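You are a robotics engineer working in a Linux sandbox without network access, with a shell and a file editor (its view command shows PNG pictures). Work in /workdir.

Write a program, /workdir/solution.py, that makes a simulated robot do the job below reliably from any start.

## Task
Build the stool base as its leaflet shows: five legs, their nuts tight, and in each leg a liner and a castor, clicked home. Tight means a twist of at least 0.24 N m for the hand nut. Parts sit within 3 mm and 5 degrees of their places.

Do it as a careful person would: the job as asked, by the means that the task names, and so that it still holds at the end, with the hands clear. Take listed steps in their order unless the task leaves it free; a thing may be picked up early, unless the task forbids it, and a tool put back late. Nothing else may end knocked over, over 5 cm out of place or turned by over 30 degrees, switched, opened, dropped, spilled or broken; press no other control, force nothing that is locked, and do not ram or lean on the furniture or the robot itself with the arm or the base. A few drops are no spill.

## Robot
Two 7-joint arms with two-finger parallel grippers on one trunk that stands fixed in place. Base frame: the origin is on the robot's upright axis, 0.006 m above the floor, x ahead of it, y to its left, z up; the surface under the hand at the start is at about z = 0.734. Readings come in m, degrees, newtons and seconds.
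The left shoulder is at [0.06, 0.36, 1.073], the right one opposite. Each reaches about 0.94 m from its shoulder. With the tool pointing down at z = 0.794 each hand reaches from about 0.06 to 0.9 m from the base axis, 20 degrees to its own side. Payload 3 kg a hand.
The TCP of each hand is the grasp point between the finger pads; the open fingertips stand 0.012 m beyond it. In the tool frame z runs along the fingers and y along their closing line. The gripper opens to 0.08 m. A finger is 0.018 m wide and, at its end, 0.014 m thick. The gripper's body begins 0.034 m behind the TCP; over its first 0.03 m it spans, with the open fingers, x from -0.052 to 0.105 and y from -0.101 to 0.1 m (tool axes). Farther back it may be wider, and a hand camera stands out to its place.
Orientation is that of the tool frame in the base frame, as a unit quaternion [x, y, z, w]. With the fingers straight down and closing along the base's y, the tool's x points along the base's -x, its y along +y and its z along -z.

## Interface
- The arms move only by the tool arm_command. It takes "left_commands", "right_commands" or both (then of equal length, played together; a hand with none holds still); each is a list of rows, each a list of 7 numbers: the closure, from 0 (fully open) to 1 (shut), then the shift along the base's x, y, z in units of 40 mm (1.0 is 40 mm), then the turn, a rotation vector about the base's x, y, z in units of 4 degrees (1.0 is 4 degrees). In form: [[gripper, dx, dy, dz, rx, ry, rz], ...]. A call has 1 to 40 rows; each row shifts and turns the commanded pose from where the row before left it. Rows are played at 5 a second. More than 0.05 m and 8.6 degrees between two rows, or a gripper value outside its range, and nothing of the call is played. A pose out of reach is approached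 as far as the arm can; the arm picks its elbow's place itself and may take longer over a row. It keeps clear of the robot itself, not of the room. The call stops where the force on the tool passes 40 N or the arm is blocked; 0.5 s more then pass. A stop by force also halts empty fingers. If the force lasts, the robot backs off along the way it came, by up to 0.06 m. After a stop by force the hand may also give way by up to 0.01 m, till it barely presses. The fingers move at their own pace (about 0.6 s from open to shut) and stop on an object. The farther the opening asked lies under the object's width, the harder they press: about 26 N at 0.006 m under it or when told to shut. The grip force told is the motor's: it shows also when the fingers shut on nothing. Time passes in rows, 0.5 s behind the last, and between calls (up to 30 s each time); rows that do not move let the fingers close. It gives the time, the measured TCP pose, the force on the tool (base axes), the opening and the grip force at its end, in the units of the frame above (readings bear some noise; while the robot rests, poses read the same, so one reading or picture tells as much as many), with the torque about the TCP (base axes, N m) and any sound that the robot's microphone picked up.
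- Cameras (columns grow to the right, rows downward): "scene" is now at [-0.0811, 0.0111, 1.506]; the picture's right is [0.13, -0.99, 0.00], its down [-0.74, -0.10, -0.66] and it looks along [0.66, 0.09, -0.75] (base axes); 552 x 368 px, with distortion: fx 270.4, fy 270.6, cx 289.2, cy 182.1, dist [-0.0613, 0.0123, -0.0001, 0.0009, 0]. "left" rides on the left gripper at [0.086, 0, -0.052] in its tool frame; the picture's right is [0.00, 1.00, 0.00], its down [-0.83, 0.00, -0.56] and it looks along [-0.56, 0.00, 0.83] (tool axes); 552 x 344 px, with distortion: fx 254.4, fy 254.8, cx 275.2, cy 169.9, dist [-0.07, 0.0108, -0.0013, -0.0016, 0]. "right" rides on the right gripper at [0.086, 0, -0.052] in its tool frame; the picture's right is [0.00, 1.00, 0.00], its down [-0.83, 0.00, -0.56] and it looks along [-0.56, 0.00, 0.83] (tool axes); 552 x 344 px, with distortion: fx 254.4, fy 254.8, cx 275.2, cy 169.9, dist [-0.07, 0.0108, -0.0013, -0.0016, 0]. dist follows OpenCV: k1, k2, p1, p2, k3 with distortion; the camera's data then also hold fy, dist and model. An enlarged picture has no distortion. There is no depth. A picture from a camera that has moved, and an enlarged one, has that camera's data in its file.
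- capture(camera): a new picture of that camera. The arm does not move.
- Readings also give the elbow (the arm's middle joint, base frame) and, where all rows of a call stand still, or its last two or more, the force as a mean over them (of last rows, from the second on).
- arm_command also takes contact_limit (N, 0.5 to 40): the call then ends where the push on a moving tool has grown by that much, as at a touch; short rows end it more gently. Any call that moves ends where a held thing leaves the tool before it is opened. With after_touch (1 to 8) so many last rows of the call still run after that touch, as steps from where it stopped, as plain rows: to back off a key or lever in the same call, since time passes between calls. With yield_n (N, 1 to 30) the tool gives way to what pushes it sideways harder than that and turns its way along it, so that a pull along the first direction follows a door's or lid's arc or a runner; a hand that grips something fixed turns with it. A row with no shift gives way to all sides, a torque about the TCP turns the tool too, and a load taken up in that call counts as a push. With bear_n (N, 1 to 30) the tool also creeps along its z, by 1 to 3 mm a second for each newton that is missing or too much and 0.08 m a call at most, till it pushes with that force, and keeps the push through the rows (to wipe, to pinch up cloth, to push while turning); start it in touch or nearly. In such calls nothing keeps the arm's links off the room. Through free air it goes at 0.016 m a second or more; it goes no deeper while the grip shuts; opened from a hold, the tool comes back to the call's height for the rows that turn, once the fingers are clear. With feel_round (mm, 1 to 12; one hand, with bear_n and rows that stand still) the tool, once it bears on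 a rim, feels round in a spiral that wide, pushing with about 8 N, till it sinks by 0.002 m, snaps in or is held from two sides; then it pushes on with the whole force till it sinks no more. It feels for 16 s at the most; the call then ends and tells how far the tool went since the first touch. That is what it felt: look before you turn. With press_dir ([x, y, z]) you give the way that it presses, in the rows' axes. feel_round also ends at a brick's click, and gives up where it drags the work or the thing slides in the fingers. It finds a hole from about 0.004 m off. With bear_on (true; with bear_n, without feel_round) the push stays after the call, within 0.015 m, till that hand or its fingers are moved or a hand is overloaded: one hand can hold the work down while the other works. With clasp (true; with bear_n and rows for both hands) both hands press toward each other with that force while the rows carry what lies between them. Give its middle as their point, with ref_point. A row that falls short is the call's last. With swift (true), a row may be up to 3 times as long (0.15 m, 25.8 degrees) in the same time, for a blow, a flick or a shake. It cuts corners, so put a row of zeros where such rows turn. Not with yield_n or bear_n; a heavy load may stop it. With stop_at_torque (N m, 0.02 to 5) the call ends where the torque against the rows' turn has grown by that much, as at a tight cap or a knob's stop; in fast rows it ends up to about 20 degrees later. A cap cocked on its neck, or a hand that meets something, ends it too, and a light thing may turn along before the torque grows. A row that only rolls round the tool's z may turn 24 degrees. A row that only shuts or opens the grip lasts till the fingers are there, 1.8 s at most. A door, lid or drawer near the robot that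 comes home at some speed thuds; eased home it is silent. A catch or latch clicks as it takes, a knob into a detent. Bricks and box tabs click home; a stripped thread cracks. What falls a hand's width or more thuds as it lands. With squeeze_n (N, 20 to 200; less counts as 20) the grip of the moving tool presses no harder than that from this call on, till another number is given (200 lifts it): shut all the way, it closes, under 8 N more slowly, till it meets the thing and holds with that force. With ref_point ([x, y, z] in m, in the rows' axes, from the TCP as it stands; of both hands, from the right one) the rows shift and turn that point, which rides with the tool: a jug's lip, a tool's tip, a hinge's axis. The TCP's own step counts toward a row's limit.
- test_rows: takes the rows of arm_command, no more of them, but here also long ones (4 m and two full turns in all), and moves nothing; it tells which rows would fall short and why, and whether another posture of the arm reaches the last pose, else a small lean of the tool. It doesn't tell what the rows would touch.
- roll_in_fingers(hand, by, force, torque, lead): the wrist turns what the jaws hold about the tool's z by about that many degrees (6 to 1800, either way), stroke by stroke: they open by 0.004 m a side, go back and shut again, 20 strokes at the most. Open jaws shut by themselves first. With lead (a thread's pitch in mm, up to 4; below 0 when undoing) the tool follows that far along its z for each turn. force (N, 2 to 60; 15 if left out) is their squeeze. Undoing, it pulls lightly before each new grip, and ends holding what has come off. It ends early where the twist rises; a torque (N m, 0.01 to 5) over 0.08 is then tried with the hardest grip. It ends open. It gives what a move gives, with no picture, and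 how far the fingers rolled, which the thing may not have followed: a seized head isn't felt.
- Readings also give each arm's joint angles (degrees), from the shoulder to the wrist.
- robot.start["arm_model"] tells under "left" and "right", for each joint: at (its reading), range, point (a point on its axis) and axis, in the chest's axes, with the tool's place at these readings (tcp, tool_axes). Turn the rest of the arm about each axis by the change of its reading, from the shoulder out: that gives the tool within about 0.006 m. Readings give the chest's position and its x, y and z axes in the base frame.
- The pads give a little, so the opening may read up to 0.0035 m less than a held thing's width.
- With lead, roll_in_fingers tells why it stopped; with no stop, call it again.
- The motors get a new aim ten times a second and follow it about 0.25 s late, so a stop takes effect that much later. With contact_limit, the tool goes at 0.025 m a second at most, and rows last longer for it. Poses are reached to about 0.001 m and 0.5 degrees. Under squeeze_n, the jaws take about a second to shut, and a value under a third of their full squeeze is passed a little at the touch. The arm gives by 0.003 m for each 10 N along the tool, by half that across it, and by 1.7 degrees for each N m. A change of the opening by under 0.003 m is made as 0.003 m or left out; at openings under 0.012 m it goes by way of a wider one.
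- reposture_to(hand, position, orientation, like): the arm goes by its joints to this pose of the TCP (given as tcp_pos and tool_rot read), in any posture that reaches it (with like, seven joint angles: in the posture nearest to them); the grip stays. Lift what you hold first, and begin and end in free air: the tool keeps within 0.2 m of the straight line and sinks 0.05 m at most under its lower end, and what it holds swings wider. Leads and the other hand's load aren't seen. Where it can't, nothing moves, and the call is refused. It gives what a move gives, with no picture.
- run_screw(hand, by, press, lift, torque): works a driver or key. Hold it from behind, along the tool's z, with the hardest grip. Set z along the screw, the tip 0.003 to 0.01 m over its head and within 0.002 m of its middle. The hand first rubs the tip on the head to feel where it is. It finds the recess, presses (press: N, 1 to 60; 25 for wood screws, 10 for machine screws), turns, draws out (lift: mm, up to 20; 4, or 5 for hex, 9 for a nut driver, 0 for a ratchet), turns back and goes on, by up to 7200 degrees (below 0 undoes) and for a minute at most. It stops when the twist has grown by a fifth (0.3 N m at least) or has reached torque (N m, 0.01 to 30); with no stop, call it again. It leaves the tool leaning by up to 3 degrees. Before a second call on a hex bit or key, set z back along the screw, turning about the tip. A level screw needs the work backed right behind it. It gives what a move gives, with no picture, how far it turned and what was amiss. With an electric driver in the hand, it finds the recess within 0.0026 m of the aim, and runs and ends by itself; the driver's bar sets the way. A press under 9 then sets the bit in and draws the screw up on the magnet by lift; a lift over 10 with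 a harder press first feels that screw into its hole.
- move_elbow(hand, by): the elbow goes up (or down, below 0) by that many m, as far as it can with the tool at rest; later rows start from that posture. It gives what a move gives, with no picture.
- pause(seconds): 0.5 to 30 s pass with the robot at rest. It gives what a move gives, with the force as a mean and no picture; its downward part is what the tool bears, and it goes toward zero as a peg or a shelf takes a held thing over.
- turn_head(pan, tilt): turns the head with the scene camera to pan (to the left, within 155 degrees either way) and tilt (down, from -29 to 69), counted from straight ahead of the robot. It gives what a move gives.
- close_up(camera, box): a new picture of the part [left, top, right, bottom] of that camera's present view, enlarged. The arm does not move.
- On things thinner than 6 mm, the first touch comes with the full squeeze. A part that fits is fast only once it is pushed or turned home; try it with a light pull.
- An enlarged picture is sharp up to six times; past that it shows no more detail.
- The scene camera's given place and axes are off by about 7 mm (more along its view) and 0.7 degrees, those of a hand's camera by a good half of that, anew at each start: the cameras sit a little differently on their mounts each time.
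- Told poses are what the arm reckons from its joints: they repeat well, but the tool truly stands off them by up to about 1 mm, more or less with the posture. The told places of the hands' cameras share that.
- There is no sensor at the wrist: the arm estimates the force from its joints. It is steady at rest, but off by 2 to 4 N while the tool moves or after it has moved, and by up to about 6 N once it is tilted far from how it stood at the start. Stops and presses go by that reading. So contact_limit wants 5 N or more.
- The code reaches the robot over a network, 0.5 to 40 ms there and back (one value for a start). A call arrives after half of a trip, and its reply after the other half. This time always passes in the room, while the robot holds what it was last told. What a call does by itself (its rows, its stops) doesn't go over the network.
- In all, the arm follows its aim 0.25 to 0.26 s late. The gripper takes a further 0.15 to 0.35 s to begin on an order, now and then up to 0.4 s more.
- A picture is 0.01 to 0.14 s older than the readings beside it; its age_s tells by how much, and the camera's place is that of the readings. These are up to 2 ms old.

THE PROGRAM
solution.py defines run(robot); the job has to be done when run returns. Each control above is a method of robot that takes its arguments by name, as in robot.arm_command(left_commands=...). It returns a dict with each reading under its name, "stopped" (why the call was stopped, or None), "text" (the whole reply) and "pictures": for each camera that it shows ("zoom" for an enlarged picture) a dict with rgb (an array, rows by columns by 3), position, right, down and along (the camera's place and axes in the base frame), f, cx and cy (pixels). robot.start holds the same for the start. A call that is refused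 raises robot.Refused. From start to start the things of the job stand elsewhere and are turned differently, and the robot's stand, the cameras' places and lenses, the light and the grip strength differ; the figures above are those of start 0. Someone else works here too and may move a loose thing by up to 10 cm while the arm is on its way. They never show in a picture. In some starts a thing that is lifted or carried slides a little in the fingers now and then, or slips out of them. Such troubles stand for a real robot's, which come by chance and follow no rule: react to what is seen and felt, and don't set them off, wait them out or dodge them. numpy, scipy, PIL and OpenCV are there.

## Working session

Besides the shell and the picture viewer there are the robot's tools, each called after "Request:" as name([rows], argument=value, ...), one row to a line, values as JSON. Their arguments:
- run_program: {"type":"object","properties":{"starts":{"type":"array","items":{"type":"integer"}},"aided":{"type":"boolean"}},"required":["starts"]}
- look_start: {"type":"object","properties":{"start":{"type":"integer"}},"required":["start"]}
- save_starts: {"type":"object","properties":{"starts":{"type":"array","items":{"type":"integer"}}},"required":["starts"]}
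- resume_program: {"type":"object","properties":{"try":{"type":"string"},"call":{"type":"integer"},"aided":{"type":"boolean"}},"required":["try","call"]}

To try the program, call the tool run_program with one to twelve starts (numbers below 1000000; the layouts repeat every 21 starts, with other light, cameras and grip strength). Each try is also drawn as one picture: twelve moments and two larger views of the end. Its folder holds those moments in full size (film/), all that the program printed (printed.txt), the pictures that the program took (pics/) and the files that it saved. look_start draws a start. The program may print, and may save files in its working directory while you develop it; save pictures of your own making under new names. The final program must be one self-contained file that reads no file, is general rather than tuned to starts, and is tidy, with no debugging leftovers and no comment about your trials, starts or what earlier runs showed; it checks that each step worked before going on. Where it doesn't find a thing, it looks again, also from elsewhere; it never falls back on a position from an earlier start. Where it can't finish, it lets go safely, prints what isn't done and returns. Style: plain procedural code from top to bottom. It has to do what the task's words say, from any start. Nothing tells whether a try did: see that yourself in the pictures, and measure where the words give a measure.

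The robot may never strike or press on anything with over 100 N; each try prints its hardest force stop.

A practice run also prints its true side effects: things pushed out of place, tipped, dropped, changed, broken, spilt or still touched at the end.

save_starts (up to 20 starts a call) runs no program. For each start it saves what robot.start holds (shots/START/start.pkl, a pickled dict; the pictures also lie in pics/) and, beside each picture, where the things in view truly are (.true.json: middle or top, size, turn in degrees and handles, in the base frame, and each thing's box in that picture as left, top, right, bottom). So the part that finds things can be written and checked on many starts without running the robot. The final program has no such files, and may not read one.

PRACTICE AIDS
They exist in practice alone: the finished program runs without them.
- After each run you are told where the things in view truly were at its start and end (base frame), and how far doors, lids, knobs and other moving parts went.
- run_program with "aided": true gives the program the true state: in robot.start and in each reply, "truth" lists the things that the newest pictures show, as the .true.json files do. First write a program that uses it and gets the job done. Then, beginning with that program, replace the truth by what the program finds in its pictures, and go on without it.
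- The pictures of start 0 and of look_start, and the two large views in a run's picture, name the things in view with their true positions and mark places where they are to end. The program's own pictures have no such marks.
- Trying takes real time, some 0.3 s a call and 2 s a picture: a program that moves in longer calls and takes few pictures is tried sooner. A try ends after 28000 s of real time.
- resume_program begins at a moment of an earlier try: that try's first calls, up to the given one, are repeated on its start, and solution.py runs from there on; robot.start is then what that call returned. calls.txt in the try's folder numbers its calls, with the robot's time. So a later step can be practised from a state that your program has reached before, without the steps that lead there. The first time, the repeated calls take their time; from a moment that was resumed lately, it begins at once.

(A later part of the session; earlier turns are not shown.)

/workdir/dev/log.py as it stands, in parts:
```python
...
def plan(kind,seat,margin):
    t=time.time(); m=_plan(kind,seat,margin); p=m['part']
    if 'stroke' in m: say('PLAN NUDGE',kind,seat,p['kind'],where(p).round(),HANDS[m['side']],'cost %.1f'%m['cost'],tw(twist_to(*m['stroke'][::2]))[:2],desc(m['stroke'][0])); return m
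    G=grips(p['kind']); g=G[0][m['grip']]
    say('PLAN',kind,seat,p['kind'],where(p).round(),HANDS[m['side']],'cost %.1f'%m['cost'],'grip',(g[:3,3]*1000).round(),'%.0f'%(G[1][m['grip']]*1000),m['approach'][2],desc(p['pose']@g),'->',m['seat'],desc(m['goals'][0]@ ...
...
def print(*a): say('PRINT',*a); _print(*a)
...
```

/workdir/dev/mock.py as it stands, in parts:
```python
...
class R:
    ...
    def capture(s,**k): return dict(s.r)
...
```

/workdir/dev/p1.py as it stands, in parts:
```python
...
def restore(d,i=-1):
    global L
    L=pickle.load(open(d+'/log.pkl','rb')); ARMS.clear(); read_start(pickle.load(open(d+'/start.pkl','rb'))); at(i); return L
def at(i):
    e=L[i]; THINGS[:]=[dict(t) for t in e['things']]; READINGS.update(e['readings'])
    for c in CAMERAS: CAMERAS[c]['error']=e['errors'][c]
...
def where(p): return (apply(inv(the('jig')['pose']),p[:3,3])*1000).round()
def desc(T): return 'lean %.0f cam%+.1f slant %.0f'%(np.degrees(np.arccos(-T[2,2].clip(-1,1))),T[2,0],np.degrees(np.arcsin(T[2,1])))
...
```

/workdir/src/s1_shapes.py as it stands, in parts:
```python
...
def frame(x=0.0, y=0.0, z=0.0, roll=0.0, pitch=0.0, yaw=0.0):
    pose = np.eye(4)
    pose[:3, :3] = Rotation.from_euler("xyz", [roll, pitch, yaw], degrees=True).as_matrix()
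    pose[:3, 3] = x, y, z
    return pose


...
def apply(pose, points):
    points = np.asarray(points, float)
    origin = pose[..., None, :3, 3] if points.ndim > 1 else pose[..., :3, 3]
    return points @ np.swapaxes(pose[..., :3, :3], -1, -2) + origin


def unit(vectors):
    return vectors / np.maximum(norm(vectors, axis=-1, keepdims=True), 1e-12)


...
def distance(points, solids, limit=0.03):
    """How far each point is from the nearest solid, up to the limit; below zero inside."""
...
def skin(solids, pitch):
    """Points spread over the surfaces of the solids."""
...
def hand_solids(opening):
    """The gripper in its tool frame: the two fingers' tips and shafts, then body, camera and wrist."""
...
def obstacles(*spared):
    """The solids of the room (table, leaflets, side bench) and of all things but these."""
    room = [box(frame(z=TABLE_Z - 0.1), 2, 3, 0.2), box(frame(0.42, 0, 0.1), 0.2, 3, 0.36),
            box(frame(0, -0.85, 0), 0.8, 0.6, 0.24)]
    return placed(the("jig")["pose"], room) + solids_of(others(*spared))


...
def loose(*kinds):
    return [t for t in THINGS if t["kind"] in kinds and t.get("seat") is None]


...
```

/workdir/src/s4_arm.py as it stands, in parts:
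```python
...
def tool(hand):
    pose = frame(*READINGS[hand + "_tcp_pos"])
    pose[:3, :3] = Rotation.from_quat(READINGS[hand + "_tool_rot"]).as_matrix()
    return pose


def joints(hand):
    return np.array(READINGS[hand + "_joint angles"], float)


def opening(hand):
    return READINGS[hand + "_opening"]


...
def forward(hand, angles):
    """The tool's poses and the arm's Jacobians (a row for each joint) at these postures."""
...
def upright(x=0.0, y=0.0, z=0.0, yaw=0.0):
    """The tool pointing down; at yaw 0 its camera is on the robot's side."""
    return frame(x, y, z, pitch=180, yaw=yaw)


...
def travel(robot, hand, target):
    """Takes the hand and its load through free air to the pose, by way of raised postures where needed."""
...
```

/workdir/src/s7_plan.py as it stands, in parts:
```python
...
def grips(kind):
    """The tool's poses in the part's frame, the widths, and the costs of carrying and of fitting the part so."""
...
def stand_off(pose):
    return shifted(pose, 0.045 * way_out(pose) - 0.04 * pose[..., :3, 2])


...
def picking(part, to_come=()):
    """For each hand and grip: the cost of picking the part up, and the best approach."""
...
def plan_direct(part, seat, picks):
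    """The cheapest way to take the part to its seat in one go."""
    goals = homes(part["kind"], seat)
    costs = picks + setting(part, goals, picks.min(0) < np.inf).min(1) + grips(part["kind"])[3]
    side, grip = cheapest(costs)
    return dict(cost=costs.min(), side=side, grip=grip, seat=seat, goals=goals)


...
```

Request:
run_program(starts=[2123,2107,2118,2160,2141,1002,2117,1003,2126,1014,1018,1016], aided=true)

```text
start 2123: the program ran to its end; ended at 2252 s after 1716 calls; force stops 1, the hardest at 115 N; side effects: none; picture: runs/024_start2123/film.png
truly, at the start (base frame, m): stool leg middle [0.33, -0.249, 0.76], turned -89.0 degrees; socket liner middle [0.341, 0.387, 0.768], turned -90.0 degrees; stool leg middle [0.41, -0.312, 0.76], turned -90.0 degrees; socket liner middle [0.417, 0.387, 0.768], turned -90.0 degrees; stool leg middle [0.48, -0.312, 0.76], turned -90.0 degrees; socket liner middle [0.493, 0.386, 0.768], turned -90.0 degrees; stool leg middle [0.645, -0.301, 0.76], turned 162.0 degrees; socket liner middle [0.569, 0.386, 0.768], turned -90.0 degrees; stool leg middle [0.703, -0.194, 0.76], turned 169.0 degrees; socket liner middle [0.645, 0.386, 0.768], turned -90.0 degrees; hand nut middle [0.341, 0.328, 0.781], turned -90.0 degrees; new castor middle [0.356, 0.45, 0.789], turned -90.0 degrees; hand nut middle [0.417, 0.328, 0.781], turned -90.0 degrees; new castor middle [0.345, 0.189, 0.771], turned 50.0 degrees; hand nut middle [0.493, 0.327, 0.781], turned -90.0 degrees; new castor middle [0.463, 0.18, 0.771], turned 132.0 degrees
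truly, at the end (base frame, m): stool leg middle [0.412, 0.049, 0.784], turned -179.0 degrees; socket liner middle [0.331, 0.048, 0.792], turned -89.0 degrees; new castor middle [0.32, 0.055, 0.822], turned 59.0 degrees; lever middle [0.484, -0.643, 0.773], turned -90.0 degrees; tissue middle [0.604, -0.741, 0.783], its own corners [[0.666, -0.666, 0.77], [0.666, -0.816, 0.77], [0.558, -0.809, 0.826], [0.56, -0.672, 0.827]], 75% lying open
leg 3: the leg has slipped out of the fingers
leg 5: the castor has slipped out of the fingers
leg 2: the left arm was stopped on its way
leg 1: the leg could not be set in place
castor 1: the castor has slipped out of the fingers
The stool base is built.

start 2107: the program ran to its end; ended at 2193 s after 1670 calls; force stops 0; side effects: none; picture: runs/024_start2107/film.png
truly, at the start (base frame, m): stool leg middle [0.402, -0.292, 0.762], turned -85.0 degrees; socket liner middle [0.339, 0.403, 0.77], turned -85.0 degrees; stool leg middle [0.472, -0.286, 0.762], turned -85.0 degrees; socket liner middle [0.415, 0.41, 0.77], turned -85.0 degrees; stool leg middle [0.552, -0.236, 0.762], turned 98.0 degrees; socket liner middle [0.491, 0.417, 0.77], turned -85.0 degrees; stool leg middle [0.611, -0.273, 0.762], turned -85.0 degrees; socket liner middle [0.566, 0.424, 0.77], turned -85.0 degrees; stool leg middle [0.763, -0.138, 0.762], turned -163.0 degrees; socket liner middle [0.642, 0.431, 0.77], turned -85.0 degrees; hand nut middle [0.345, 0.345, 0.783], turned -85.0 degrees; new castor middle [0.286, 0.517, 0.761], turned -131.0 degrees; hand nut middle [0.42, 0.351, 0.783], turned -85.0 degrees; new castor middle [0.424, 0.474, 0.792], turned -85.0 degrees; hand nut middle [0.496, 0.358, 0.783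], turned -85.0 degrees; new castor middle [0.456, 0.216, 0.773], turned -90.0 degrees
truly, at the end (base frame, m): stool leg middle [0.439, 0.074, 0.786], turned -175.0 degrees; socket liner middle [0.359, 0.066, 0.794], turned -130.0 degrees; new castor middle [0.368, 0.076, 0.824], turned -45.0 degrees; lever middle [0.577, -0.609, 0.775], turned -85.0 degrees
The stool base is built.

start 2118: the program ran to its end; ended at 1998 s after 1616 calls; force stops 0; side effects: none; picture: runs/024_start2118/film.png
truly, at the start (base frame, m): stool leg middle [0.359, -0.279, 0.774], turned -85.0 degrees; socket liner middle [0.302, 0.417, 0.782], turned -85.0 degrees; stool leg middle [0.428, -0.274, 0.774], turned -85.0 degrees; socket liner middle [0.378, 0.423, 0.782], turned -85.0 degrees; stool leg middle [0.498, -0.268, 0.774], turned -85.0 degrees; socket liner middle [0.453, 0.429, 0.782], turned -85.0 degrees; stool leg middle [0.567, -0.143, 0.774], turned 80.0 degrees; socket liner middle [0.529, 0.435, 0.782], turned -85.0 degrees; stool leg middle [0.75, -0.13, 0.774], turned -75.0 degrees; socket liner middle [0.605, 0.442, 0.782], turned -85.0 degrees; hand nut middle [0.307, 0.358, 0.794], turned -85.0 degrees; new castor middle [0.438, 0.597, 0.768], turned 67.0 degrees; hand nut middle [0.382, 0.364, 0.794], turned -85.0 degrees; new castor middle [0.335, 0.304, 0.784], turned 134.0 degrees; hand nut middle [0.458, 0.37, 0.794], turned -85.0 degrees; new castor middle [0.463, 0.493, 0.803], turned -85.0 degrees
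truly, at the end (base frame, m): stool leg middle [0.399, 0.087, 0.798], turned -176.0 degrees; socket liner middle [0.319, 0.081, 0.806], turned -97.0 degrees; new castor middle [0.326, 0.092, 0.836], turned -31.0 degrees; glass cloth middle [0.59, 0.698, 0.759], its own corners [[0.409, 0.804, 0.752], [0.43, 0.554, 0.753], [0.774, 0.586, 0.755], [0.75, 0.837, 0.755]], 69% lying open; tissue middle [0.658, -0.685, 0.797], its own corners [[0.713, -0.605, 0.784], [0.726, -0.755, 0.784], [0.617, -0.756, 0.839], [0.608, -0.619, 0.841]], 75% lying open
nut 4: the fingers did not get the nut
The stool base is built.

start 2160: the program ran to its end; ended at 1985 s after 1610 calls; force stops 0; side effects: none; picture: runs/024_start2160/film.png
truly, at the start (base frame, m): stool leg middle [0.367, -0.379, 0.755], turned -85.0 degrees; socket liner middle [0.31, 0.317, 0.763], turned -85.0 degrees; stool leg middle [0.436, -0.373, 0.755], turned -85.0 degrees; socket liner middle [0.386, 0.323, 0.763], turned -85.0 degrees; stool leg middle [0.506, -0.368, 0.755], turned -85.0 degrees; socket liner middle [0.461, 0.33, 0.763], turned -85.0 degrees; stool leg middle [0.575, -0.242, 0.755], turned 80.0 degrees; socket liner middle [0.537, 0.336, 0.763], turned -85.0 degrees; stool leg middle [0.758, -0.229, 0.755], turned -75.0 degrees; socket liner middle [0.613, 0.342, 0.763], turned -85.0 degrees; hand nut middle [0.315, 0.258, 0.775], turned -85.0 degrees; new castor middle [0.446, 0.497, 0.748], turned 67.0 degrees; hand nut middle [0.39, 0.265, 0.775], turned -85.0 degrees; new castor middle [0.343, 0.204, 0.765], turned 134.0 degrees; hand nut middle [0.466, 0.271, 0.775], turned -85.0 degrees; new castor middle [0.471, 0.394, 0.784], turned -85.0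 degrees
truly, at the end (base frame, m): stool leg middle [0.407, -0.013, 0.779], turned -175.0 degrees; socket liner middle [0.327, -0.021, 0.787], turned -80.0 degrees; new castor middle [0.318, -0.012, 0.816], turned 45.0 degrees; lever middle [0.538, -0.697, 0.768], turned -85.0 degrees; glass cloth middle [0.598, 0.598, 0.739], its own corners [[0.417, 0.705, 0.733], [0.438, 0.454, 0.733], [0.783, 0.486, 0.736], [0.759, 0.737, 0.736]], 69% lying open
leg 1: no way was found to bring a leg there
The stool base is built.

start 2141: the program ran to its end; ended at 1948 s after 1609 calls; force stops 0; side effects: none; picture: runs/024_start2141/film.png
truly, at the start (base frame, m): stool leg middle [0.381, -0.262, 0.772], turned 107.0 degrees; socket liner middle [0.326, 0.414, 0.78], turned -84.0 degrees; stool leg middle [0.478, -0.197, 0.772], turned -83.0 degrees; socket liner middle [0.402, 0.422, 0.78], turned -84.0 degrees; stool leg middle [0.538, -0.266, 0.772], turned -84.0 degrees; socket liner middle [0.477, 0.43, 0.78], turned -84.0 degrees; stool leg middle [0.608, -0.259, 0.772], turned -84.0 degrees; socket liner middle [0.553, 0.437, 0.78], turned -84.0 degrees; stool leg middle [0.761, -0.134, 0.772], turned 163.0 degrees; socket liner middle [0.628, 0.445, 0.78], turned -84.0 degrees; hand nut middle [0.332, 0.355, 0.792], turned -84.0 degrees; new castor middle [0.377, 0.223, 0.782], turned 91.0 degrees; hand nut middle [0.408, 0.363, 0.792], turned -84.0 degrees; new castor middle [0.429, 0.254, 0.782], turned -76.0 degrees; hand nut middle [0.483, 0.371, 0.792], turned -84.0 degrees; new castor middle [0.485, 0.494, 0.801], turned -84.0 degrees
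truly, at the end (base frame, m): socket liner middle [0.518, -0.11, 0.804], turned -141.0 degrees; stool leg middle [0.68, 0.031, 0.796], turned -31.0 degrees; stool leg middle [0.535, -0.031, 0.796], turned -103.0 degrees; socket liner middle [0.749, -0.009, 0.804], turned -124.0 degrees; hand nut middle [0.553, 0.046, 0.814], turned -83.0 degrees; new castor middle [0.762, -0.01, 0.834], turned -89.0 degrees; hand nut middle [0.613, 0.072, 0.814], turned -87.0 degrees; new castor middle [0.527, -0.101, 0.834], turned -46.0 degrees; glass cloth middle [0.607, 0.702, 0.757], its own corners [[0.424, 0.804, 0.75], [0.448, 0.557, 0.751], [0.794, 0.594, 0.753], [0.765, 0.844, 0.753]], 69% lying open
liner 5: the hand met something on its way down
liner 5: the hand met something on its way down
liner 5: the hand met something on its way down
castor 1: no way was found to bring a castor there
castor 1: no way was found to bring a castor there
castor 1: no way was found to bring a castor there
castor 1: no way was found to bring a castor there
castor 1: no way was found to bring a castor there
castor 1: no way was found to bring a castor there
castor 1: no way was found to bring a castor there
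castor 1: no way was found to bring a castor there
castor 1: no way was found to bring a castor there
castor 1: no way was found to bring a castor there
castor 1: no way was found to bring a castor there
castor 1: no way was found to bring a castor there
castor 1: no way was found to bring a castor there
castor 1: no way was found to bring a castor there
castor 1: no way was found to bring a castor there
Not done: castor 1

start 1002: the program ran to its end; ended at 2088 s after 1597 calls; force stops 1, the hardest at 54 N; side effects: none; picture: runs/024_start1002/film.png
truly, at the start (base frame, m): stool leg middle [0.546, -0.332, 0.761], turned -84.0 degrees; socket liner middle [0.478, 0.364, 0.769], turned -84.0 degrees; stool leg middle [0.616, -0.325, 0.761], turned -84.0 degrees; socket liner middle [0.553, 0.371, 0.769], turned -84.0 degrees; stool leg middle [0.686, -0.318, 0.761], turned -84.0 degrees; socket liner middle [0.629, 0.378, 0.769], turned -84.0 degrees; stool leg middle [0.755, -0.311, 0.761], turned -84.0 degrees; socket liner middle [0.705, 0.386, 0.769], turned -84.0 degrees; stool leg middle [0.898, -0.201, 0.761], turned -12.0 degrees; socket liner middle [0.78, 0.393, 0.769], turned -84.0 degrees; hand nut middle [0.483, 0.305, 0.782], turned -84.0 degrees; new castor middle [0.547, 0.072, 0.773], turned 161.0 degrees; hand nut middle [0.559, 0.312, 0.782], turned -84.0 degrees; new castor middle [0.499, 0.141, 0.772], turned 125.0 degrees; hand nut middle [0.635, 0.32, 0.782], turned -84.0 degrees; new castor middle [0.482, 0.497, 0.763], turned 84.0 degrees
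truly, at the end (base frame, m): stool leg middle [0.581, 0.035, 0.785], turned -174.0 degrees; socket liner middle [0.501, 0.027, 0.793], turned 158.0 degrees; new castor middle [0.51, 0.035, 0.823], turned -45.0 degrees
The stool base is built.

start 2117: the program ran to its end; ended at 2076 s after 1615 calls; force stops 0; side effects: none; picture: runs/024_start2117/film.png
truly, at the start (base frame, m): stool leg middle [0.463, -0.122, 0.755], turned 77.0 degrees; socket liner middle [0.552, 0.424, 0.766], turned -95.0 degrees; stool leg middle [0.569, -0.199, 0.758], turned -100.0 degrees; socket liner middle [0.628, 0.418, 0.766], turned -95.0 degrees; stool leg middle [0.637, -0.284, 0.758], turned -95.0 degrees; socket liner middle [0.703, 0.412, 0.766], turned -95.0 degrees; stool leg middle [0.706, -0.289, 0.758], turned -95.0 degrees; socket liner middle [0.779, 0.406, 0.766], turned -95.0 degrees; stool leg middle [0.863, -0.302, 0.758], turned 168.0 degrees; socket liner middle [0.855, 0.4, 0.766], turned -95.0 degrees; hand nut middle [0.547, 0.365, 0.779], turned -95.0 degrees; new castor middle [0.576, 0.294, 0.769], turned 165.0 degrees; hand nut middle [0.623, 0.359, 0.779], turned -95.0 degrees; new castor middle [0.676, 0.497, 0.783], turned -163.0 degrees; hand nut middle [0.699, 0.353, 0.779], turned -95.0 degrees; new castor middle [0.536, 0.169, 0.769], turned 173.0 degrees
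truly, at the end (base frame, m): stool leg middle [0.699, 0.202, 0.782], turned 103.0 degrees; socket liner middle [0.68, 0.281, 0.79], turned -104.0 degrees; stool leg middle [0.678, -0.053, 0.782], turned -112.0 degrees; socket liner middle [0.648, -0.127, 0.79], turned -151.0 degrees; stool leg middle [0.595, 0.081, 0.782], turned 176.0 degrees; hand nut middle [0.716, 0.125, 0.801], turned 113.0 degrees; hand nut middle [0.708, 0.02, 0.801], turned -155.0 degrees; new castor middle [0.683, 0.268, 0.82], turned -165.0 degrees; hand nut middle [0.674, 0.075, 0.801], turned 92.0 degrees; new castor middle [0.657, -0.119, 0.82], turned -45.0 degrees; lever middle [0.616, -0.614, 0.771], turned -95.0 degrees
The stool base is built.

start 1003: the program ran to its end; ended at 2113 s after 1659 calls; force stops 1, the hardest at 54 N; side effects: none; picture: runs/024_start1003/film.png
truly, at the start (base frame, m): stool leg middle [0.431, -0.309, 0.758], turned -92.0 degrees; socket liner middle [0.45, 0.39, 0.766], turned -92.0 degrees; stool leg middle [0.501, -0.311, 0.758], turned -92.0 degrees; socket liner middle [0.526, 0.388, 0.766], turned -92.0 degrees; stool leg middle [0.571, -0.312, 0.758], turned -92.0 degrees; socket liner middle [0.602, 0.385, 0.766], turned -92.0 degrees; stool leg middle [0.653, -0.213, 0.758], turned 83.0 degrees; socket liner middle [0.677, 0.383, 0.766], turned -92.0 degrees; stool leg middle [0.744, -0.201, 0.758], turned 78.0 degrees; socket liner middle [0.753, 0.381, 0.766], turned -92.0 degrees; hand nut middle [0.448, 0.331, 0.779], turned -92.0 degrees; new castor middle [0.579, 0.186, 0.769], turned 118.0 degrees; hand nut middle [0.524, 0.329, 0.779], turned -92.0 degrees; new castor middle [0.433, 0.61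, 0.772], turned -92.0 degrees; hand nut middle [0.6, 0.327, 0.779], turned -92.0 degrees; new castor middle [0.618, 0.448, 0.787], turned -92.0 degrees
truly, at the end (base frame, m): stool leg middle [0.511, 0.051, 0.782], turned 179.0 degrees; socket liner middle [0.431, 0.052, 0.79], turned 179.0 degrees; new castor middle [0.422, 0.043, 0.82], turned 136.0 degrees; lever middle [0.567, -0.643, 0.771], turned -92.0 degrees
leg 3: the leg has slipped out of the fingers
leg 5: the castor has slipped out of the fingers
leg 2: the leg has slipped out of the fingers
nut 5: the hand met something on its way down
castor 1: the left arm was stopped on its way
The stool base is built.

start 2126: the program ran to its end; ended at 2219 s after 1749 calls; force stops 0; side effects: none; picture: runs/024_start2126/film.png
truly, at the start (base frame, m): stool leg middle [0.462, -0.175, 0.754], turned -103.0 degrees; socket liner middle [0.559, 0.389, 0.765], turned -95.0 degrees; stool leg middle [0.57, -0.214, 0.757], turned -106.0 degrees; socket liner middle [0.635, 0.382, 0.765], turned -95.0 degrees; stool leg middle [0.633, -0.319, 0.757], turned -95.0 degrees; socket liner middle [0.71, 0.375, 0.765], turned -95.0 degrees; stool leg middle [0.703, -0.326, 0.757], turned -95.0 degrees; socket liner middle [0.786, 0.368, 0.765], turned -95.0 degrees; stool leg middle [0.855, -0.323, 0.757], turned 25.0 degrees; socket liner middle [0.862, 0.361, 0.765], turned -95.0 degrees; hand nut middle [0.554, 0.331, 0.777], turned -95.0 degrees; new castor middle [0.528, 0.274, 0.767], turned -175.0 degrees; hand nut middle [0.629, 0.324, 0.777], turned -95.0 degrees; new castor middle [0.66, 0.511, 0.756], turned -53.0 degrees; hand nut middle [0.705, 0.316, 0.777],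 turned -95.0 degrees; new castor middle [0.731, 0.437, 0.786], turned -95.0 degrees
truly, at the end (base frame, m): stool leg middle [0.678, -0.089, 0.781], turned -113.0 degrees; socket liner middle [0.647, -0.164, 0.789], turned -33.0 degrees; new castor middle [0.634, -0.163, 0.819], turned 90.0 degrees; lever middle [0.607, -0.649, 0.77], turned -95.0 degrees
liner 3: the liner could not be set in place
castor 2: the castor has slipped out of the fingers
The stool base is built.

start 1014: the program ran to its end; ended at 1907 s after 1536 calls; force stops 0; side effects: none; picture: runs/024_start1014/film.png
truly, at the start (base frame, m): stool leg middle [0.43, -0.168, 0.757], turned 84.0 degrees; socket liner middle [0.448, 0.412, 0.765], turned -92.0 degrees; stool leg middle [0.5, -0.288, 0.757], turned -92.0 degrees; socket liner middle [0.524, 0.41, 0.765], turned -92.0 degrees; stool leg middle [0.57, -0.29, 0.757], turned -92.0 degrees; socket liner middle [0.6, 0.408, 0.765], turned -92.0 degrees; stool leg middle [0.66, -0.219, 0.757], turned -93.0 degrees; socket liner middle [0.676, 0.406, 0.765], turned -92.0 degrees; stool leg middle [0.746, -0.282, 0.757], turned -111.0 degrees; socket liner middle [0.752, 0.404, 0.765], turned -92.0 degrees; hand nut middle [0.447, 0.353, 0.778], turned -92.0 degrees; new castor middle [0.464, 0.474, 0.786], turned -92.0 degrees; hand nut middle [0.523, 0.351, 0.778], turned -92.0 degrees; new castor middle [0.504, 0.291, 0.768], turned -90.0 degrees; hand nut middle [0.599, 0.349, 0.778], turned -92.0 degrees; new castor middle [0.616, 0.47, 0.786], turned -92.0 degrees
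truly, at the end (base frame, m): stool leg middle [0.51, 0.074, 0.781], turned 178.0 degrees; socket liner middle [0.429, 0.077, 0.789], turned -143.0 degrees; new castor middle [0.439, 0.086, 0.819], turned -45.0 degrees; lever middle [0.566, -0.621, 0.77], turned -92.0 degrees
The stool base is built.

start 1018: the program ran to its end; ended at 2151 s after 1664 calls; force stops 0; side effects: none; picture: runs/024_start1018/film.png
truly, at the start (base frame, m): stool leg middle [0.517, -0.338, 0.765], turned -84.0 degrees; socket liner middle [0.45, 0.357, 0.773], turned -84.0 degrees; stool leg middle [0.587, -0.331, 0.765], turned -84.0 degrees; socket liner middle [0.525, 0.365, 0.773], turned -84.0 degrees; stool leg middle [0.657, -0.324, 0.765], turned -84.0 degrees; socket liner middle [0.601, 0.372, 0.773], turned -84.0 degrees; stool leg middle [0.728, -0.224, 0.765], turned -82.0 degrees; socket liner middle [0.677, 0.38, 0.773], turned -84.0 degrees; stool leg middle [0.8, -0.225, 0.765], turned -79.0 degrees; socket liner middle [0.752, 0.387, 0.773], turned -84.0 degrees; hand nut middle [0.455, 0.299, 0.785], turned -84.0 degrees; new castor middle [0.517, 0.17, 0.775], turned -128.0 degrees; hand nut middle [0.531, 0.306, 0.785], turned -84.0 degrees; new castor middle [0.449, 0.493, 0.763], turned 8.0 degrees; hand nut middle [0.607, 0.313, 0.785], turned -84.0 degrees; new castor middle [0.618, 0.238, 0.789], turned 95.0 degrees
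truly, at the end (base frame, m): stool leg middle [0.552, 0.028, 0.789], turned -173.0 degrees; socket liner middle [0.472, 0.018, 0.797], turned -9.0 degrees; new castor middle [0.481, 0.027, 0.827], turned -45.0 degrees
The stool base is built.

start 1016: the program ran to its end; ended at 2166 s after 1715 calls; force stops 0; side effects: none; picture: runs/024_start1016/film.png
truly, at the start (base frame, m): stool leg middle [0.453, -0.088, 0.769], turned 93.0 degrees; socket liner middle [0.431, 0.497, 0.777], turned -89.0 degrees; stool leg middle [0.512, -0.2, 0.769], turned -89.0 degrees; socket liner middle [0.507, 0.498, 0.777], turned -89.0 degrees; stool leg middle [0.582, -0.199, 0.769], turned -89.0 degrees; socket liner middle [0.583, 0.499, 0.777], turned -89.0 degrees; stool leg middle [0.652, -0.198, 0.769], turned -89.0 degrees; socket liner middle [0.659, 0.5, 0.777], turned -89.0 degrees; stool leg middle [0.778, -0.166, 0.769], turned -99.0 degrees; socket liner middle [0.735, 0.502, 0.777], turned -89.0 degrees; hand nut middle [0.432, 0.438, 0.79], turned -89.0 degrees; new castor middle [0.406, 0.625, 0.772], turned 100.0 degrees; hand nut middle [0.508, 0.439, 0.79], turned -89.0 degrees; new castor middle [0.52, 0.561, 0.799], turned -89.0 degrees; hand nut middle [0.584, 0.44, 0.79], turned -89.0 degrees; new castor middle [0.518, 0.379, 0.78], turned -97.0 degrees
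truly, at the end (base frame, m): stool leg middle [0.6, 0.035, 0.793], turned -107.0 degrees; stool leg middle [0.751, 0.086, 0.793], turned -35.0 degrees; socket liner middle [0.576, -0.042, 0.801], turned -17.0 degrees; socket liner middle [0.817, 0.039, 0.801], turned 162.0 degrees; new castor middle [0.57, -0.031, 0.831], turned 31.0 degrees; new castor middle [0.828, 0.033, 0.831], turned -118.0 degrees; hand nut middle [0.624, 0.111, 0.812], turned -149.0 degrees; new castor middle [0.919, 0.02, 0.762], turned -119.0 degrees
leg 5: the fingers did not get the leg
castor 4: the castor has slipped out of the fingers
castor 5: the castor has slipped out of the fingers
castor 1: no way was found to bring a castor there
castor 1: no way was found to bring a castor there
castor 1: no way was found to bring a castor there
castor 1: no way was found to bring a castor there
castor 1: no way was found to bring a castor there
castor 1: no way was found to bring a castor there
castor 1: no way was found to bring a castor there
castor 1: no way was found to bring a castor there
castor 1: no way was found to bring a castor there
castor 1: no way was found to bring a castor there
castor 1: no way was found to bring a castor there
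castor 1: no way was found to bring a castor there
castor 1: no way was found to bring a castor there
castor 1: no way was found to bring a castor there
castor 1: no way was found to bring a castor there
Not done: castor 1
```

```bash
cd /workdir/dev; for s in 2123 1003 1002; do echo == $s; ./o 024_start$s . 210 | grep -B7 -A5 "passed its limit"; done
```

```text
== 2123
#331 sight v109 0.68 n228 [0.3 0 -0.1 0]
#334 hold v110 0.64 n104 [0 0.2 -1 -0.2 -0.9 0.2] open 0.032 err [0.7 -2 -0.2] tilt 1/2
#335 sight v111 0.64 n461 [-0.1 0.2 0.2 0]
#381 push p3 short 2.3 from [-0.7 -0.3] end [0.5 -1.1 2.3 -0.1 0.2 0.2] F [1.8 2.4 6.3] open 32.0 38:3 38:4 27:3 26:3 25:3 24:5 24:5 24:5 14:3 14:4 14:3 10:3 9:3 9:3 7:3 4:3 2:3 2:6
#385 confirm v112 leg True 0.73 [0.1 0.7 -0.5 -0.3 -0.1 -0.2] err [-0.3 0.1 1] tilt 0/0
#385 DONE leg 4 wall 961
#385 PLAN leg 1 leg [-134 -362 13] left cost 4.4 grip [-29 0 4] 32 0 lean 10 cam-0.2 -> 1 lean 10 cam-0.2 2s
#387 STOP reposture_to stopped (left hand): the force on the tool passed its limit at 115 N (the readings are from after the stop); the commanded pose is now the measured on
#387 PRINT leg 2: the left arm was stopped on its way
#394 PLAN leg 1 leg [-134 -362 13] left cost 4.4 grip [-29 0 4] 32 0 lean 10 cam-0.2 -> 1 lean 10 cam-0.2 2s
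#397 confirm v119 leg True 0.57 [0.9 0.1 -0.5 0.2 0 -0.2] err [1.1 -0.6 0] tilt 0/0
#404 hold v120 0.68 n120 [1.6 0.4 0.1 -0.6 0.8 0.4] open 0.032 err [0.9 -0.1 -1.3] tilt 1/0
#405 sight v121 0.53 n155 [-0.1 0.5 -0.1 -0.1]
== 1003
#1577 REFUSED reposture_to it found no way there; nothing moved
#1581 hold v274 0.83 n85 [0.3 0 -0.1 -0.1 0.1 -0.2] open 0.0488 err [0.4 -0.2 -0.2] tilt 90/90
#1584 hold v275 0.81 n86 [0 -0.2 0.1 0 0.1 0] open 0.0488 err [0.8 -0.3 -0.6] tilt 90/90
#1594 push p26 short 0.1 from [-0.1 0.4] end [0.6 0.2 0.1 -0.1 0 -0.1] F [1.8 -1 7.1] open 48.8 0:5 0:5 0:7
#1598 confirm v276 castor True 0.71 [0.1 0.1 0.1 0.1 0 -0.1] err [0.1 0.2 -1.1] tilt 90/90
#1602 inspect v277 castor [-190 -400 23] 0.81>0.60 moved 1 seat None err [-0.2 0.2 -0.3] tilt 90/90
#1602 PLAN castor 0 castor [-190 -400 23] right cost 5.6 grip [0 0 0] 50 0 lean 30 cam+0.5 -> 0 lean 61 cam-0.8 slant -15 1s
#1603 STOP reposture_to stopped (left hand): the force on the tool passed its limit at 54 N (the readings are from after the stop); the commanded pose is now the measured one
#1603 TEXT heard: pop
#1603 PRINT castor 1: the left arm was stopped on its way
#1610 PLAN castor 0 castor [-190 -400 23] right cost 5.6 grip [0 0 0] 50 0 lean 30 cam+0.5 -> 0 lean 61 cam-0.8 slant -15 2s
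#1613 confirm v285 castor True 0.73 [0.9 0.4 -0.4 0 0 -0.1] err [0.6 -0.4 -0.7] tilt 90/90
#1623 hold v286 0.58 n164 [-0.2 0.1 0.5 0.2 -0.4 0.2] open 0.0485 err [-0.3 0.3 -0.1] tilt 1/1
== 1002
#1124 DONE liner 3 wall 2752
#1124 PLAN liner 4 liner [-130 337 28] left cost 0.0 grip [0 0 9] 26 0 lean 0 cam-0.0 -> 4 lean 0 cam-0.0 8s
#1127 confirm v187 liner True 0.87 [0.3 -0.1 0.2 0 0 0] err [0.2 0.5 -0.7] tilt 0/0
#1138 hold v188 0.53 n154 [0.1 0 -0.6 -0.3 -0.4 0] open 0.0247 err [-0.1 1 -0.3] tilt 1/0
#1139 sight v189 0.59 n140 [-0.2 1.8 0.2 0]
#1142 hold v190 0.56 n154 [0 0.2 0.2 0.2 0 0] open 0.0247 err [0.1 0 -0.8] tilt 0/0
#1143 sight v191 0.61 n237 [0.1 -0.1 0.2 0]
#1156 STOP arm_command stopped in row 1 (left hand): the force on the tool passed its limit at 54 N (the readings are from after the stop); the commanded pose is now the mea
#1157 push p16 short -0.4 from [0 0] end [-1.5 0.4 -0.4 -0.2 0.1 -0.3] F [3 -1.6 -0.2] open 23.6 13:5 12:7 10:11 9:13 8:17 4:16
#1161 confirm v192 liner True 0.80 [-2.4 0.8 0.2 0 0 0] err [-1.2 1 -2.8] tilt 0/2
#1164 confirm v193 liner True 0.59 [2 0.6 0.5 0 -0.1 0] err [0.8 1.6 -2.3] tilt 0/2
#1179 push p17 short 0.3 from [0.2 0] end [0.9 0.1 0.3 0 -0.1 0] F [1.8 -1.1 31.6] open 0.0 3:6 3:9 3:16 1:18 0:21 0:28 0:30 0:32
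#1183 confirm v194 liner True 0.85 [-0.4 -0.1 -0.1 0 0 0] err [0.4 1.5 0.2] tilt 0/0
```

```bash
cd /workdir/dev; cat > r7.py <<'E'
exec(open('p1.py').read())
def swing(robot,hand,angles,splits=2): print('   stop',angles.round(),forward(hand,angles[None])[0][0,:3,3]); ST.append(angles)
def show(hand,target):
    global ST; ST=[joints(hand)]; print('from',joints(hand),tool(hand)[:3,3],desc(tool(hand)),'other',tool('right')[:3,3],joints('right')); travel(None,hand,target)
    path=np.vstack([np.linspace(a,b,12) for a,b in zip(ST,ST[1:])]); P=forward(hand,path)[0]
    print((distance(apply(P,skin(hand_solids(opening(hand)),.01)),obstacles(),.1).min(1)*1000).round())
restore('../runs/024_start2123'); at(112); p=min(loose('leg'),key=lambda t:norm(where(t['pose'])-(-134,-362,13))); m=plan('leg',1,.008); g=grips('leg')[0][m['grip']]
print([(where(t['pose']),picking(t)[0].min(1)) for t in loose('leg')])
show('left',stand_off(p['pose']@g)); at(113); print(joints('left'))
restore('../runs/024_start1003'); at(278); show('left',upright(.35,.62,1.1,42))
E
python3 r7.py; sed -n 383,390p ../runs/024_start2123/calls.txt; sed -n 1596,1606p ../runs/024_start1003/calls.txt; ./o 024_start1003 "PLAN castor|REFUSED" | tail -6
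```

```text
[(array([-134., -362.,   13.]), array([3.13, 1.16])), (array([-215., -299.,   13.]), array([ inf, 1.69])), (array([-42., 128.,  38.]), array([0.  , 0.08]))]
from [-40.6 -29.3  -1.1 143.4  -0.7  65.9   0.8] [0.35 0.62 1.1 ] lean 0 cam+0.0 slant 0 other [0.52 0.14 0.87] [ 47.8  38.    1.7  92.2 -10.6  54.7 -52.5]
383 536.2 s arm_command
384 537.4 s arm_command
385 537.4 s close_up
386 542.3 s reposture_to
387 545.3 s reposture_to
388 548.4 s reposture_to
389 548.5 s close_up
390 548.5 s close_up
1596 2039.7 s close_up
1597 2042.3 s reposture_to
1598 2042.3 s close_up
1599 2046.0 s reposture_to
1600 2046.0 s close_up
1601 2050.3 s reposture_to
1602 2053.9 s reposture_to
1603 2053.9 s close_up
1604 2053.9 s close_up
1605 2054.0 s close_up
1606 2054.0 s close_up
#1481 PLAN castor 4 castor [75 144 23] left cost 6.0 grip [0 -16 0] 50 0 lean 30 cam+0.5 -> 4 lean 61 cam-0.8 slant 15 3s
#1523 PLAN castor 1 castor [-160 -115 23] right cost 5.5 grip [0 -16 0] 50 0 lean 30 cam+0.5 -> 1 lean 61 cam-0.8 slant 15 3s
#1567 PLAN castor 0 castor [-226 557 13] left cost 25.3 grip [0 16 0] 50 0 lean 31 cam-0.5 slant -6 -> None lean 60 cam+0.9 4s
#1577 REFUSED reposture_to it found no way there; nothing moved
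#1602 PLAN castor 0 castor [-190 -400 23] right cost 5.6 grip [0 0 0] 50 0 lean 30 cam+0.5 -> 0 lean 61 cam-0.8 slant -15 1s
#1610 PLAN castor 0 castor [-190 -400 23] right cost 5.6 grip [0 0 0] 50 0 lean 30 cam+0.5 -> 0 lean 61 cam-0.8 slant -15 2sTraceback (most recent call last):
  File "/workdir/dev/r7.py", line 9, in <module>
    show('left',stand_off(p['pose']@g)); at(113); print(joints('left'))
    ~~~~^^^^^^^^^^^^^^^^^^^^^^^^^^^^^^^
  File "/workdir/dev/r7.py", line 4, in show
    global ST; ST=[joints(hand)]; print('from',joints(hand),tool(hand)[:3,3],desc(tool(hand)),'other',tool('right')[:3,3],joints('right')); travel(None,hand,target)
                                                                                                                                            ~~~~~~^^^^^^^^^^^^^^^^^^
  File "/workdir/src/s4_arm.py", line 162, in travel
    raise Setback(f"a pose is out of the {hand} arm's reach")
Setback: a pose is out of the left arm's reach
```

```bash
cd /workdir/dev; cat > r7.py <<'E'
exec(open('p1.py').read())
def swing(robot,hand,angles,splits=2): print('   stop',angles.round(),forward(hand,angles[None])[0][0,:3,3]); ST.append(angles)
def show(hand,target):
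    global ST; ST=[joints(hand)]; print('from',joints(hand),tool(hand)[:3,3],desc(tool(hand))); travel(None,hand,target)
    for a,b in zip(ST,ST[1:]):
        P=forward(hand,np.linspace(a,b,12))[0]; x=P[:,:3,3]
        print('   gap',(distance(apply(P,skin(hand_solids(opening(hand)),.01)),obstacles(),.2).min(1)*1000).round(),'dev',norm(np.cross(x-x[0],unit(x[-1]-x[0])),axis=1).max().round(3),'sink',min(x[0,2],x[-1,2])-x[:,2].min())
restore('../runs/024_start2123'); at(113); m=plan('leg',1,.008); p=m['part']; g=grips('leg')[0][m['grip']]
show('left',stand_off(p['pose']@g)); print([(where(t['pose']),plan_direct(t,1,picking(t)[0]*[[np.inf],[1]])['cost']) for t in loose('leg')])
restore('../runs/024_start1003'); at(278); show('left',upright(.35,.62,1.1,42))
for i in (278,279,len(L)-2): print([(t['name'][-5:],where(frame(*t['centre'])).tolist(),t['tilt']) for t in L[i]['truth'] if t['name'][-5:] in('astor','liner')])
E
python3 r7.py; cp ../solution.py /tmp/keep.py; cat > ../solution.py <<'E'
def run(robot):
    print(robot.start["text"][:900])
    robot.capture(camera="scene")
    robot.capture(camera="left")
E
```

```text
from [-40.7 -29.1  -1.  143.3  -0.5  66.    0.7] [0.35 0.62 1.1 ] lean 0 cam+0.0 slant -0
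   stop [ 61.  43.   0.  91.   8.  38. -36.] [ 0.41 -0.28  0.85]
   gap [200. 200. 200. 200. 200. 192. 154. 140. 143. 131. 108.  68.] dev 0.267 sink 0.0
[(array([-134., -362.,   13.]), np.float64(7.486407357569145)), (array([-215., -299.,   13.]), np.float64(8.14841024259448))]
from [  51.6   61.6    3.1   52.2   18.7   64.6 -119.5] [ 0.49 -0.31  0.88] lean 20 cam-0.3 slant 10
   stop [-42. -29.  -0. 143.   0.  66.   0.] [0.35 0.62 1.1 ]
   gap [ 84.  55.  97. 147. 157. 172. 200. 200. 200. 200. 200. 200.] dev 0.297 sink 0.0
[('liner', [-215.0, -2.0, 45.0], 0), ('liner', [173.0, 127.0, 45.0], 0), ('liner', [-67.0, -204.0, 45.0], 0), ('liner', [173.0, -126.0, 45.0], 0), ('liner', [-68.0, 203.0, 45.0], 0), ('astor', [-57.0, -198.0, 75.0], 0), ('astor', [-184.0, -388.0, 24.0], 90), ('astor', [162.0, -120.0, 75.0], 0)]
[('liner', [-215.0, -1.0, 45.0], 0), ('liner', [174.0, 127.0, 45.0], 0), ('liner', [-67.0, -204.0, 46.0], 2), ('liner', [173.0, -125.0, 45.0], 0), ('liner', [-68.0, 204.0, 45.0], 0), ('astor', [-79.0, -196.0, 76.0], 0), ('astor', [-184.0, -387.0, 24.0], 90), ('astor', [162.0, -119.0, 75.0], 0)]
[('liner', [-215.0, -1.0, 45.0], 0), ('liner', [174.0, 127.0, 45.0], 0), ('liner', [-67.0, -204.0, 46.0], 2), ('liner', [173.0, -125.0, 45.0], 0), ('liner', [-68.0, 204.0, 45.0], 0), ('astor', [-79.0, -196.0, 76.0], 0), ('astor', [-224.0, -10.0, 75.0], 0), ('astor', [162.0, -119.0, 75.0], 0)]
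```

Request:
resume_program(try="024_start2123", call=387)

```text
start 2123: the program ran to its end; ended at 545 s after 2 calls; force stops 1, the hardest at 115 N; side effects: sb hub is still touched; picture: runs/025_start2123/film.png
truly, at the start (base frame, m): stool leg middle [0.33, -0.249, 0.76], turned -89.0 degrees; socket liner middle [0.341, 0.387, 0.768], turned -90.0 degrees; stool leg middle [0.41, -0.312, 0.76], turned -90.0 degrees; socket liner middle [0.417, 0.387, 0.768], turned -90.0 degrees; stool leg middle [0.48, -0.312, 0.76], turned -90.0 degrees; socket liner middle [0.493, 0.386, 0.768], turned -90.0 degrees; stool leg middle [0.645, -0.301, 0.76], turned 162.0 degrees; socket liner middle [0.569, 0.386, 0.768], turned -90.0 degrees; stool leg middle [0.703, -0.194, 0.76], turned 169.0 degrees; socket liner middle [0.645, 0.386, 0.768], turned -90.0 degrees; hand nut middle [0.341, 0.328, 0.781], turned -90.0 degrees; new castor middle [0.356, 0.45, 0.789], turned -90.0 degrees; hand nut middle [0.417, 0.328, 0.781], turned -90.0 degrees; new castor middle [0.345, 0.189, 0.771], turned 50.0 degrees; hand nut middle [0.493, 0.327, 0.781], turned -90.0 degrees; new castor middle [0.463, 0.18, 0.771], turned 132.0 degrees
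truly, at the end (base frame, m): stool leg middle [0.33, -0.248, 0.76], turned -89.0 degrees; socket liner middle [0.341, 0.387, 0.768], turned -90.0 degrees; stool leg middle [0.41, -0.312, 0.76], turned -90.0 degrees; socket liner middle [0.417, 0.387, 0.768], turned -90.0 degrees; stool leg middle [0.656, 0.127, 0.784], turned 34.0 degrees; socket liner middle [0.493, 0.387, 0.768], turned -90.0 degrees; stool leg middle [0.654, -0.03, 0.784], turned -36.0 degrees; socket liner middle [0.569, 0.387, 0.768], turned -90.0 degrees; stool leg middle [0.504, 0.178, 0.784], turned 108.0 degrees; hand nut middle [0.341, 0.328, 0.781], turned -90.0 degrees; new castor middle [0.356, 0.45, 0.789], turned -90.0 degrees; hand nut middle [0.417, 0.328, 0.781], turned -90.0 degrees; new castor middle [0.345, 0.189, 0.771], turned 52.0 degrees; hand nut middle [0.493, 0.328, 0.781], turned -90.0 degrees; new castor middle [0.399, -0.058, 0.772], turned -61.0 degrees; hand nut middle [0.569, 0.328, 0.781], turned -90.0 degrees
t: 545.3
left_tcp_pos: [0.5022, -0.0135, 0.8307]
left_tool_rot: [0.6, 0.78, -0.05, -0.17]
left_ft_force: [-3.1, -6.3, -0.4]
left_moment: [0.55, -0.01, -0.33]
left_opening: 0.057
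left_grip_force: 0.1
left_joint angles: [43.7, 34.7, -5.8, 103.7, 10.5, 61.7, -43.5]
left_elbow: [0.2451, 0.1951, 1.2859]
right_tcp_pos: [0.3488, -0.6217, 1.0984]
right_tool_rot: [0.358, 0.934, 0.003, -0.002]
right_ft_force: [3.2, 0.6, -1.2]
right_moment: [-0.28, 0.41, 0.13]
right_opening: 0.0439
right_grip_force: 0.1
right_joint angles: [-40.7, -29.2, -1.2, 143.5, -0.5, 66.0, 0.5]
right_elbow: [-0.0038, -0.3081, 1.389]
chest position: [-0.0003, -0.0016, 1.073]
chest axes: [[1.0, 0.0, 0.0003], [0.0, 1.0, 0.0015], [-0.0003, -0.0015, 1.0]]
head pan, tilt: [2.6, 51.2]
stops so far: 1, the hardest at 115 N
stopped (left hand): the force on the tool passed its limit at 115 N (the readings are from after the stop); the
```

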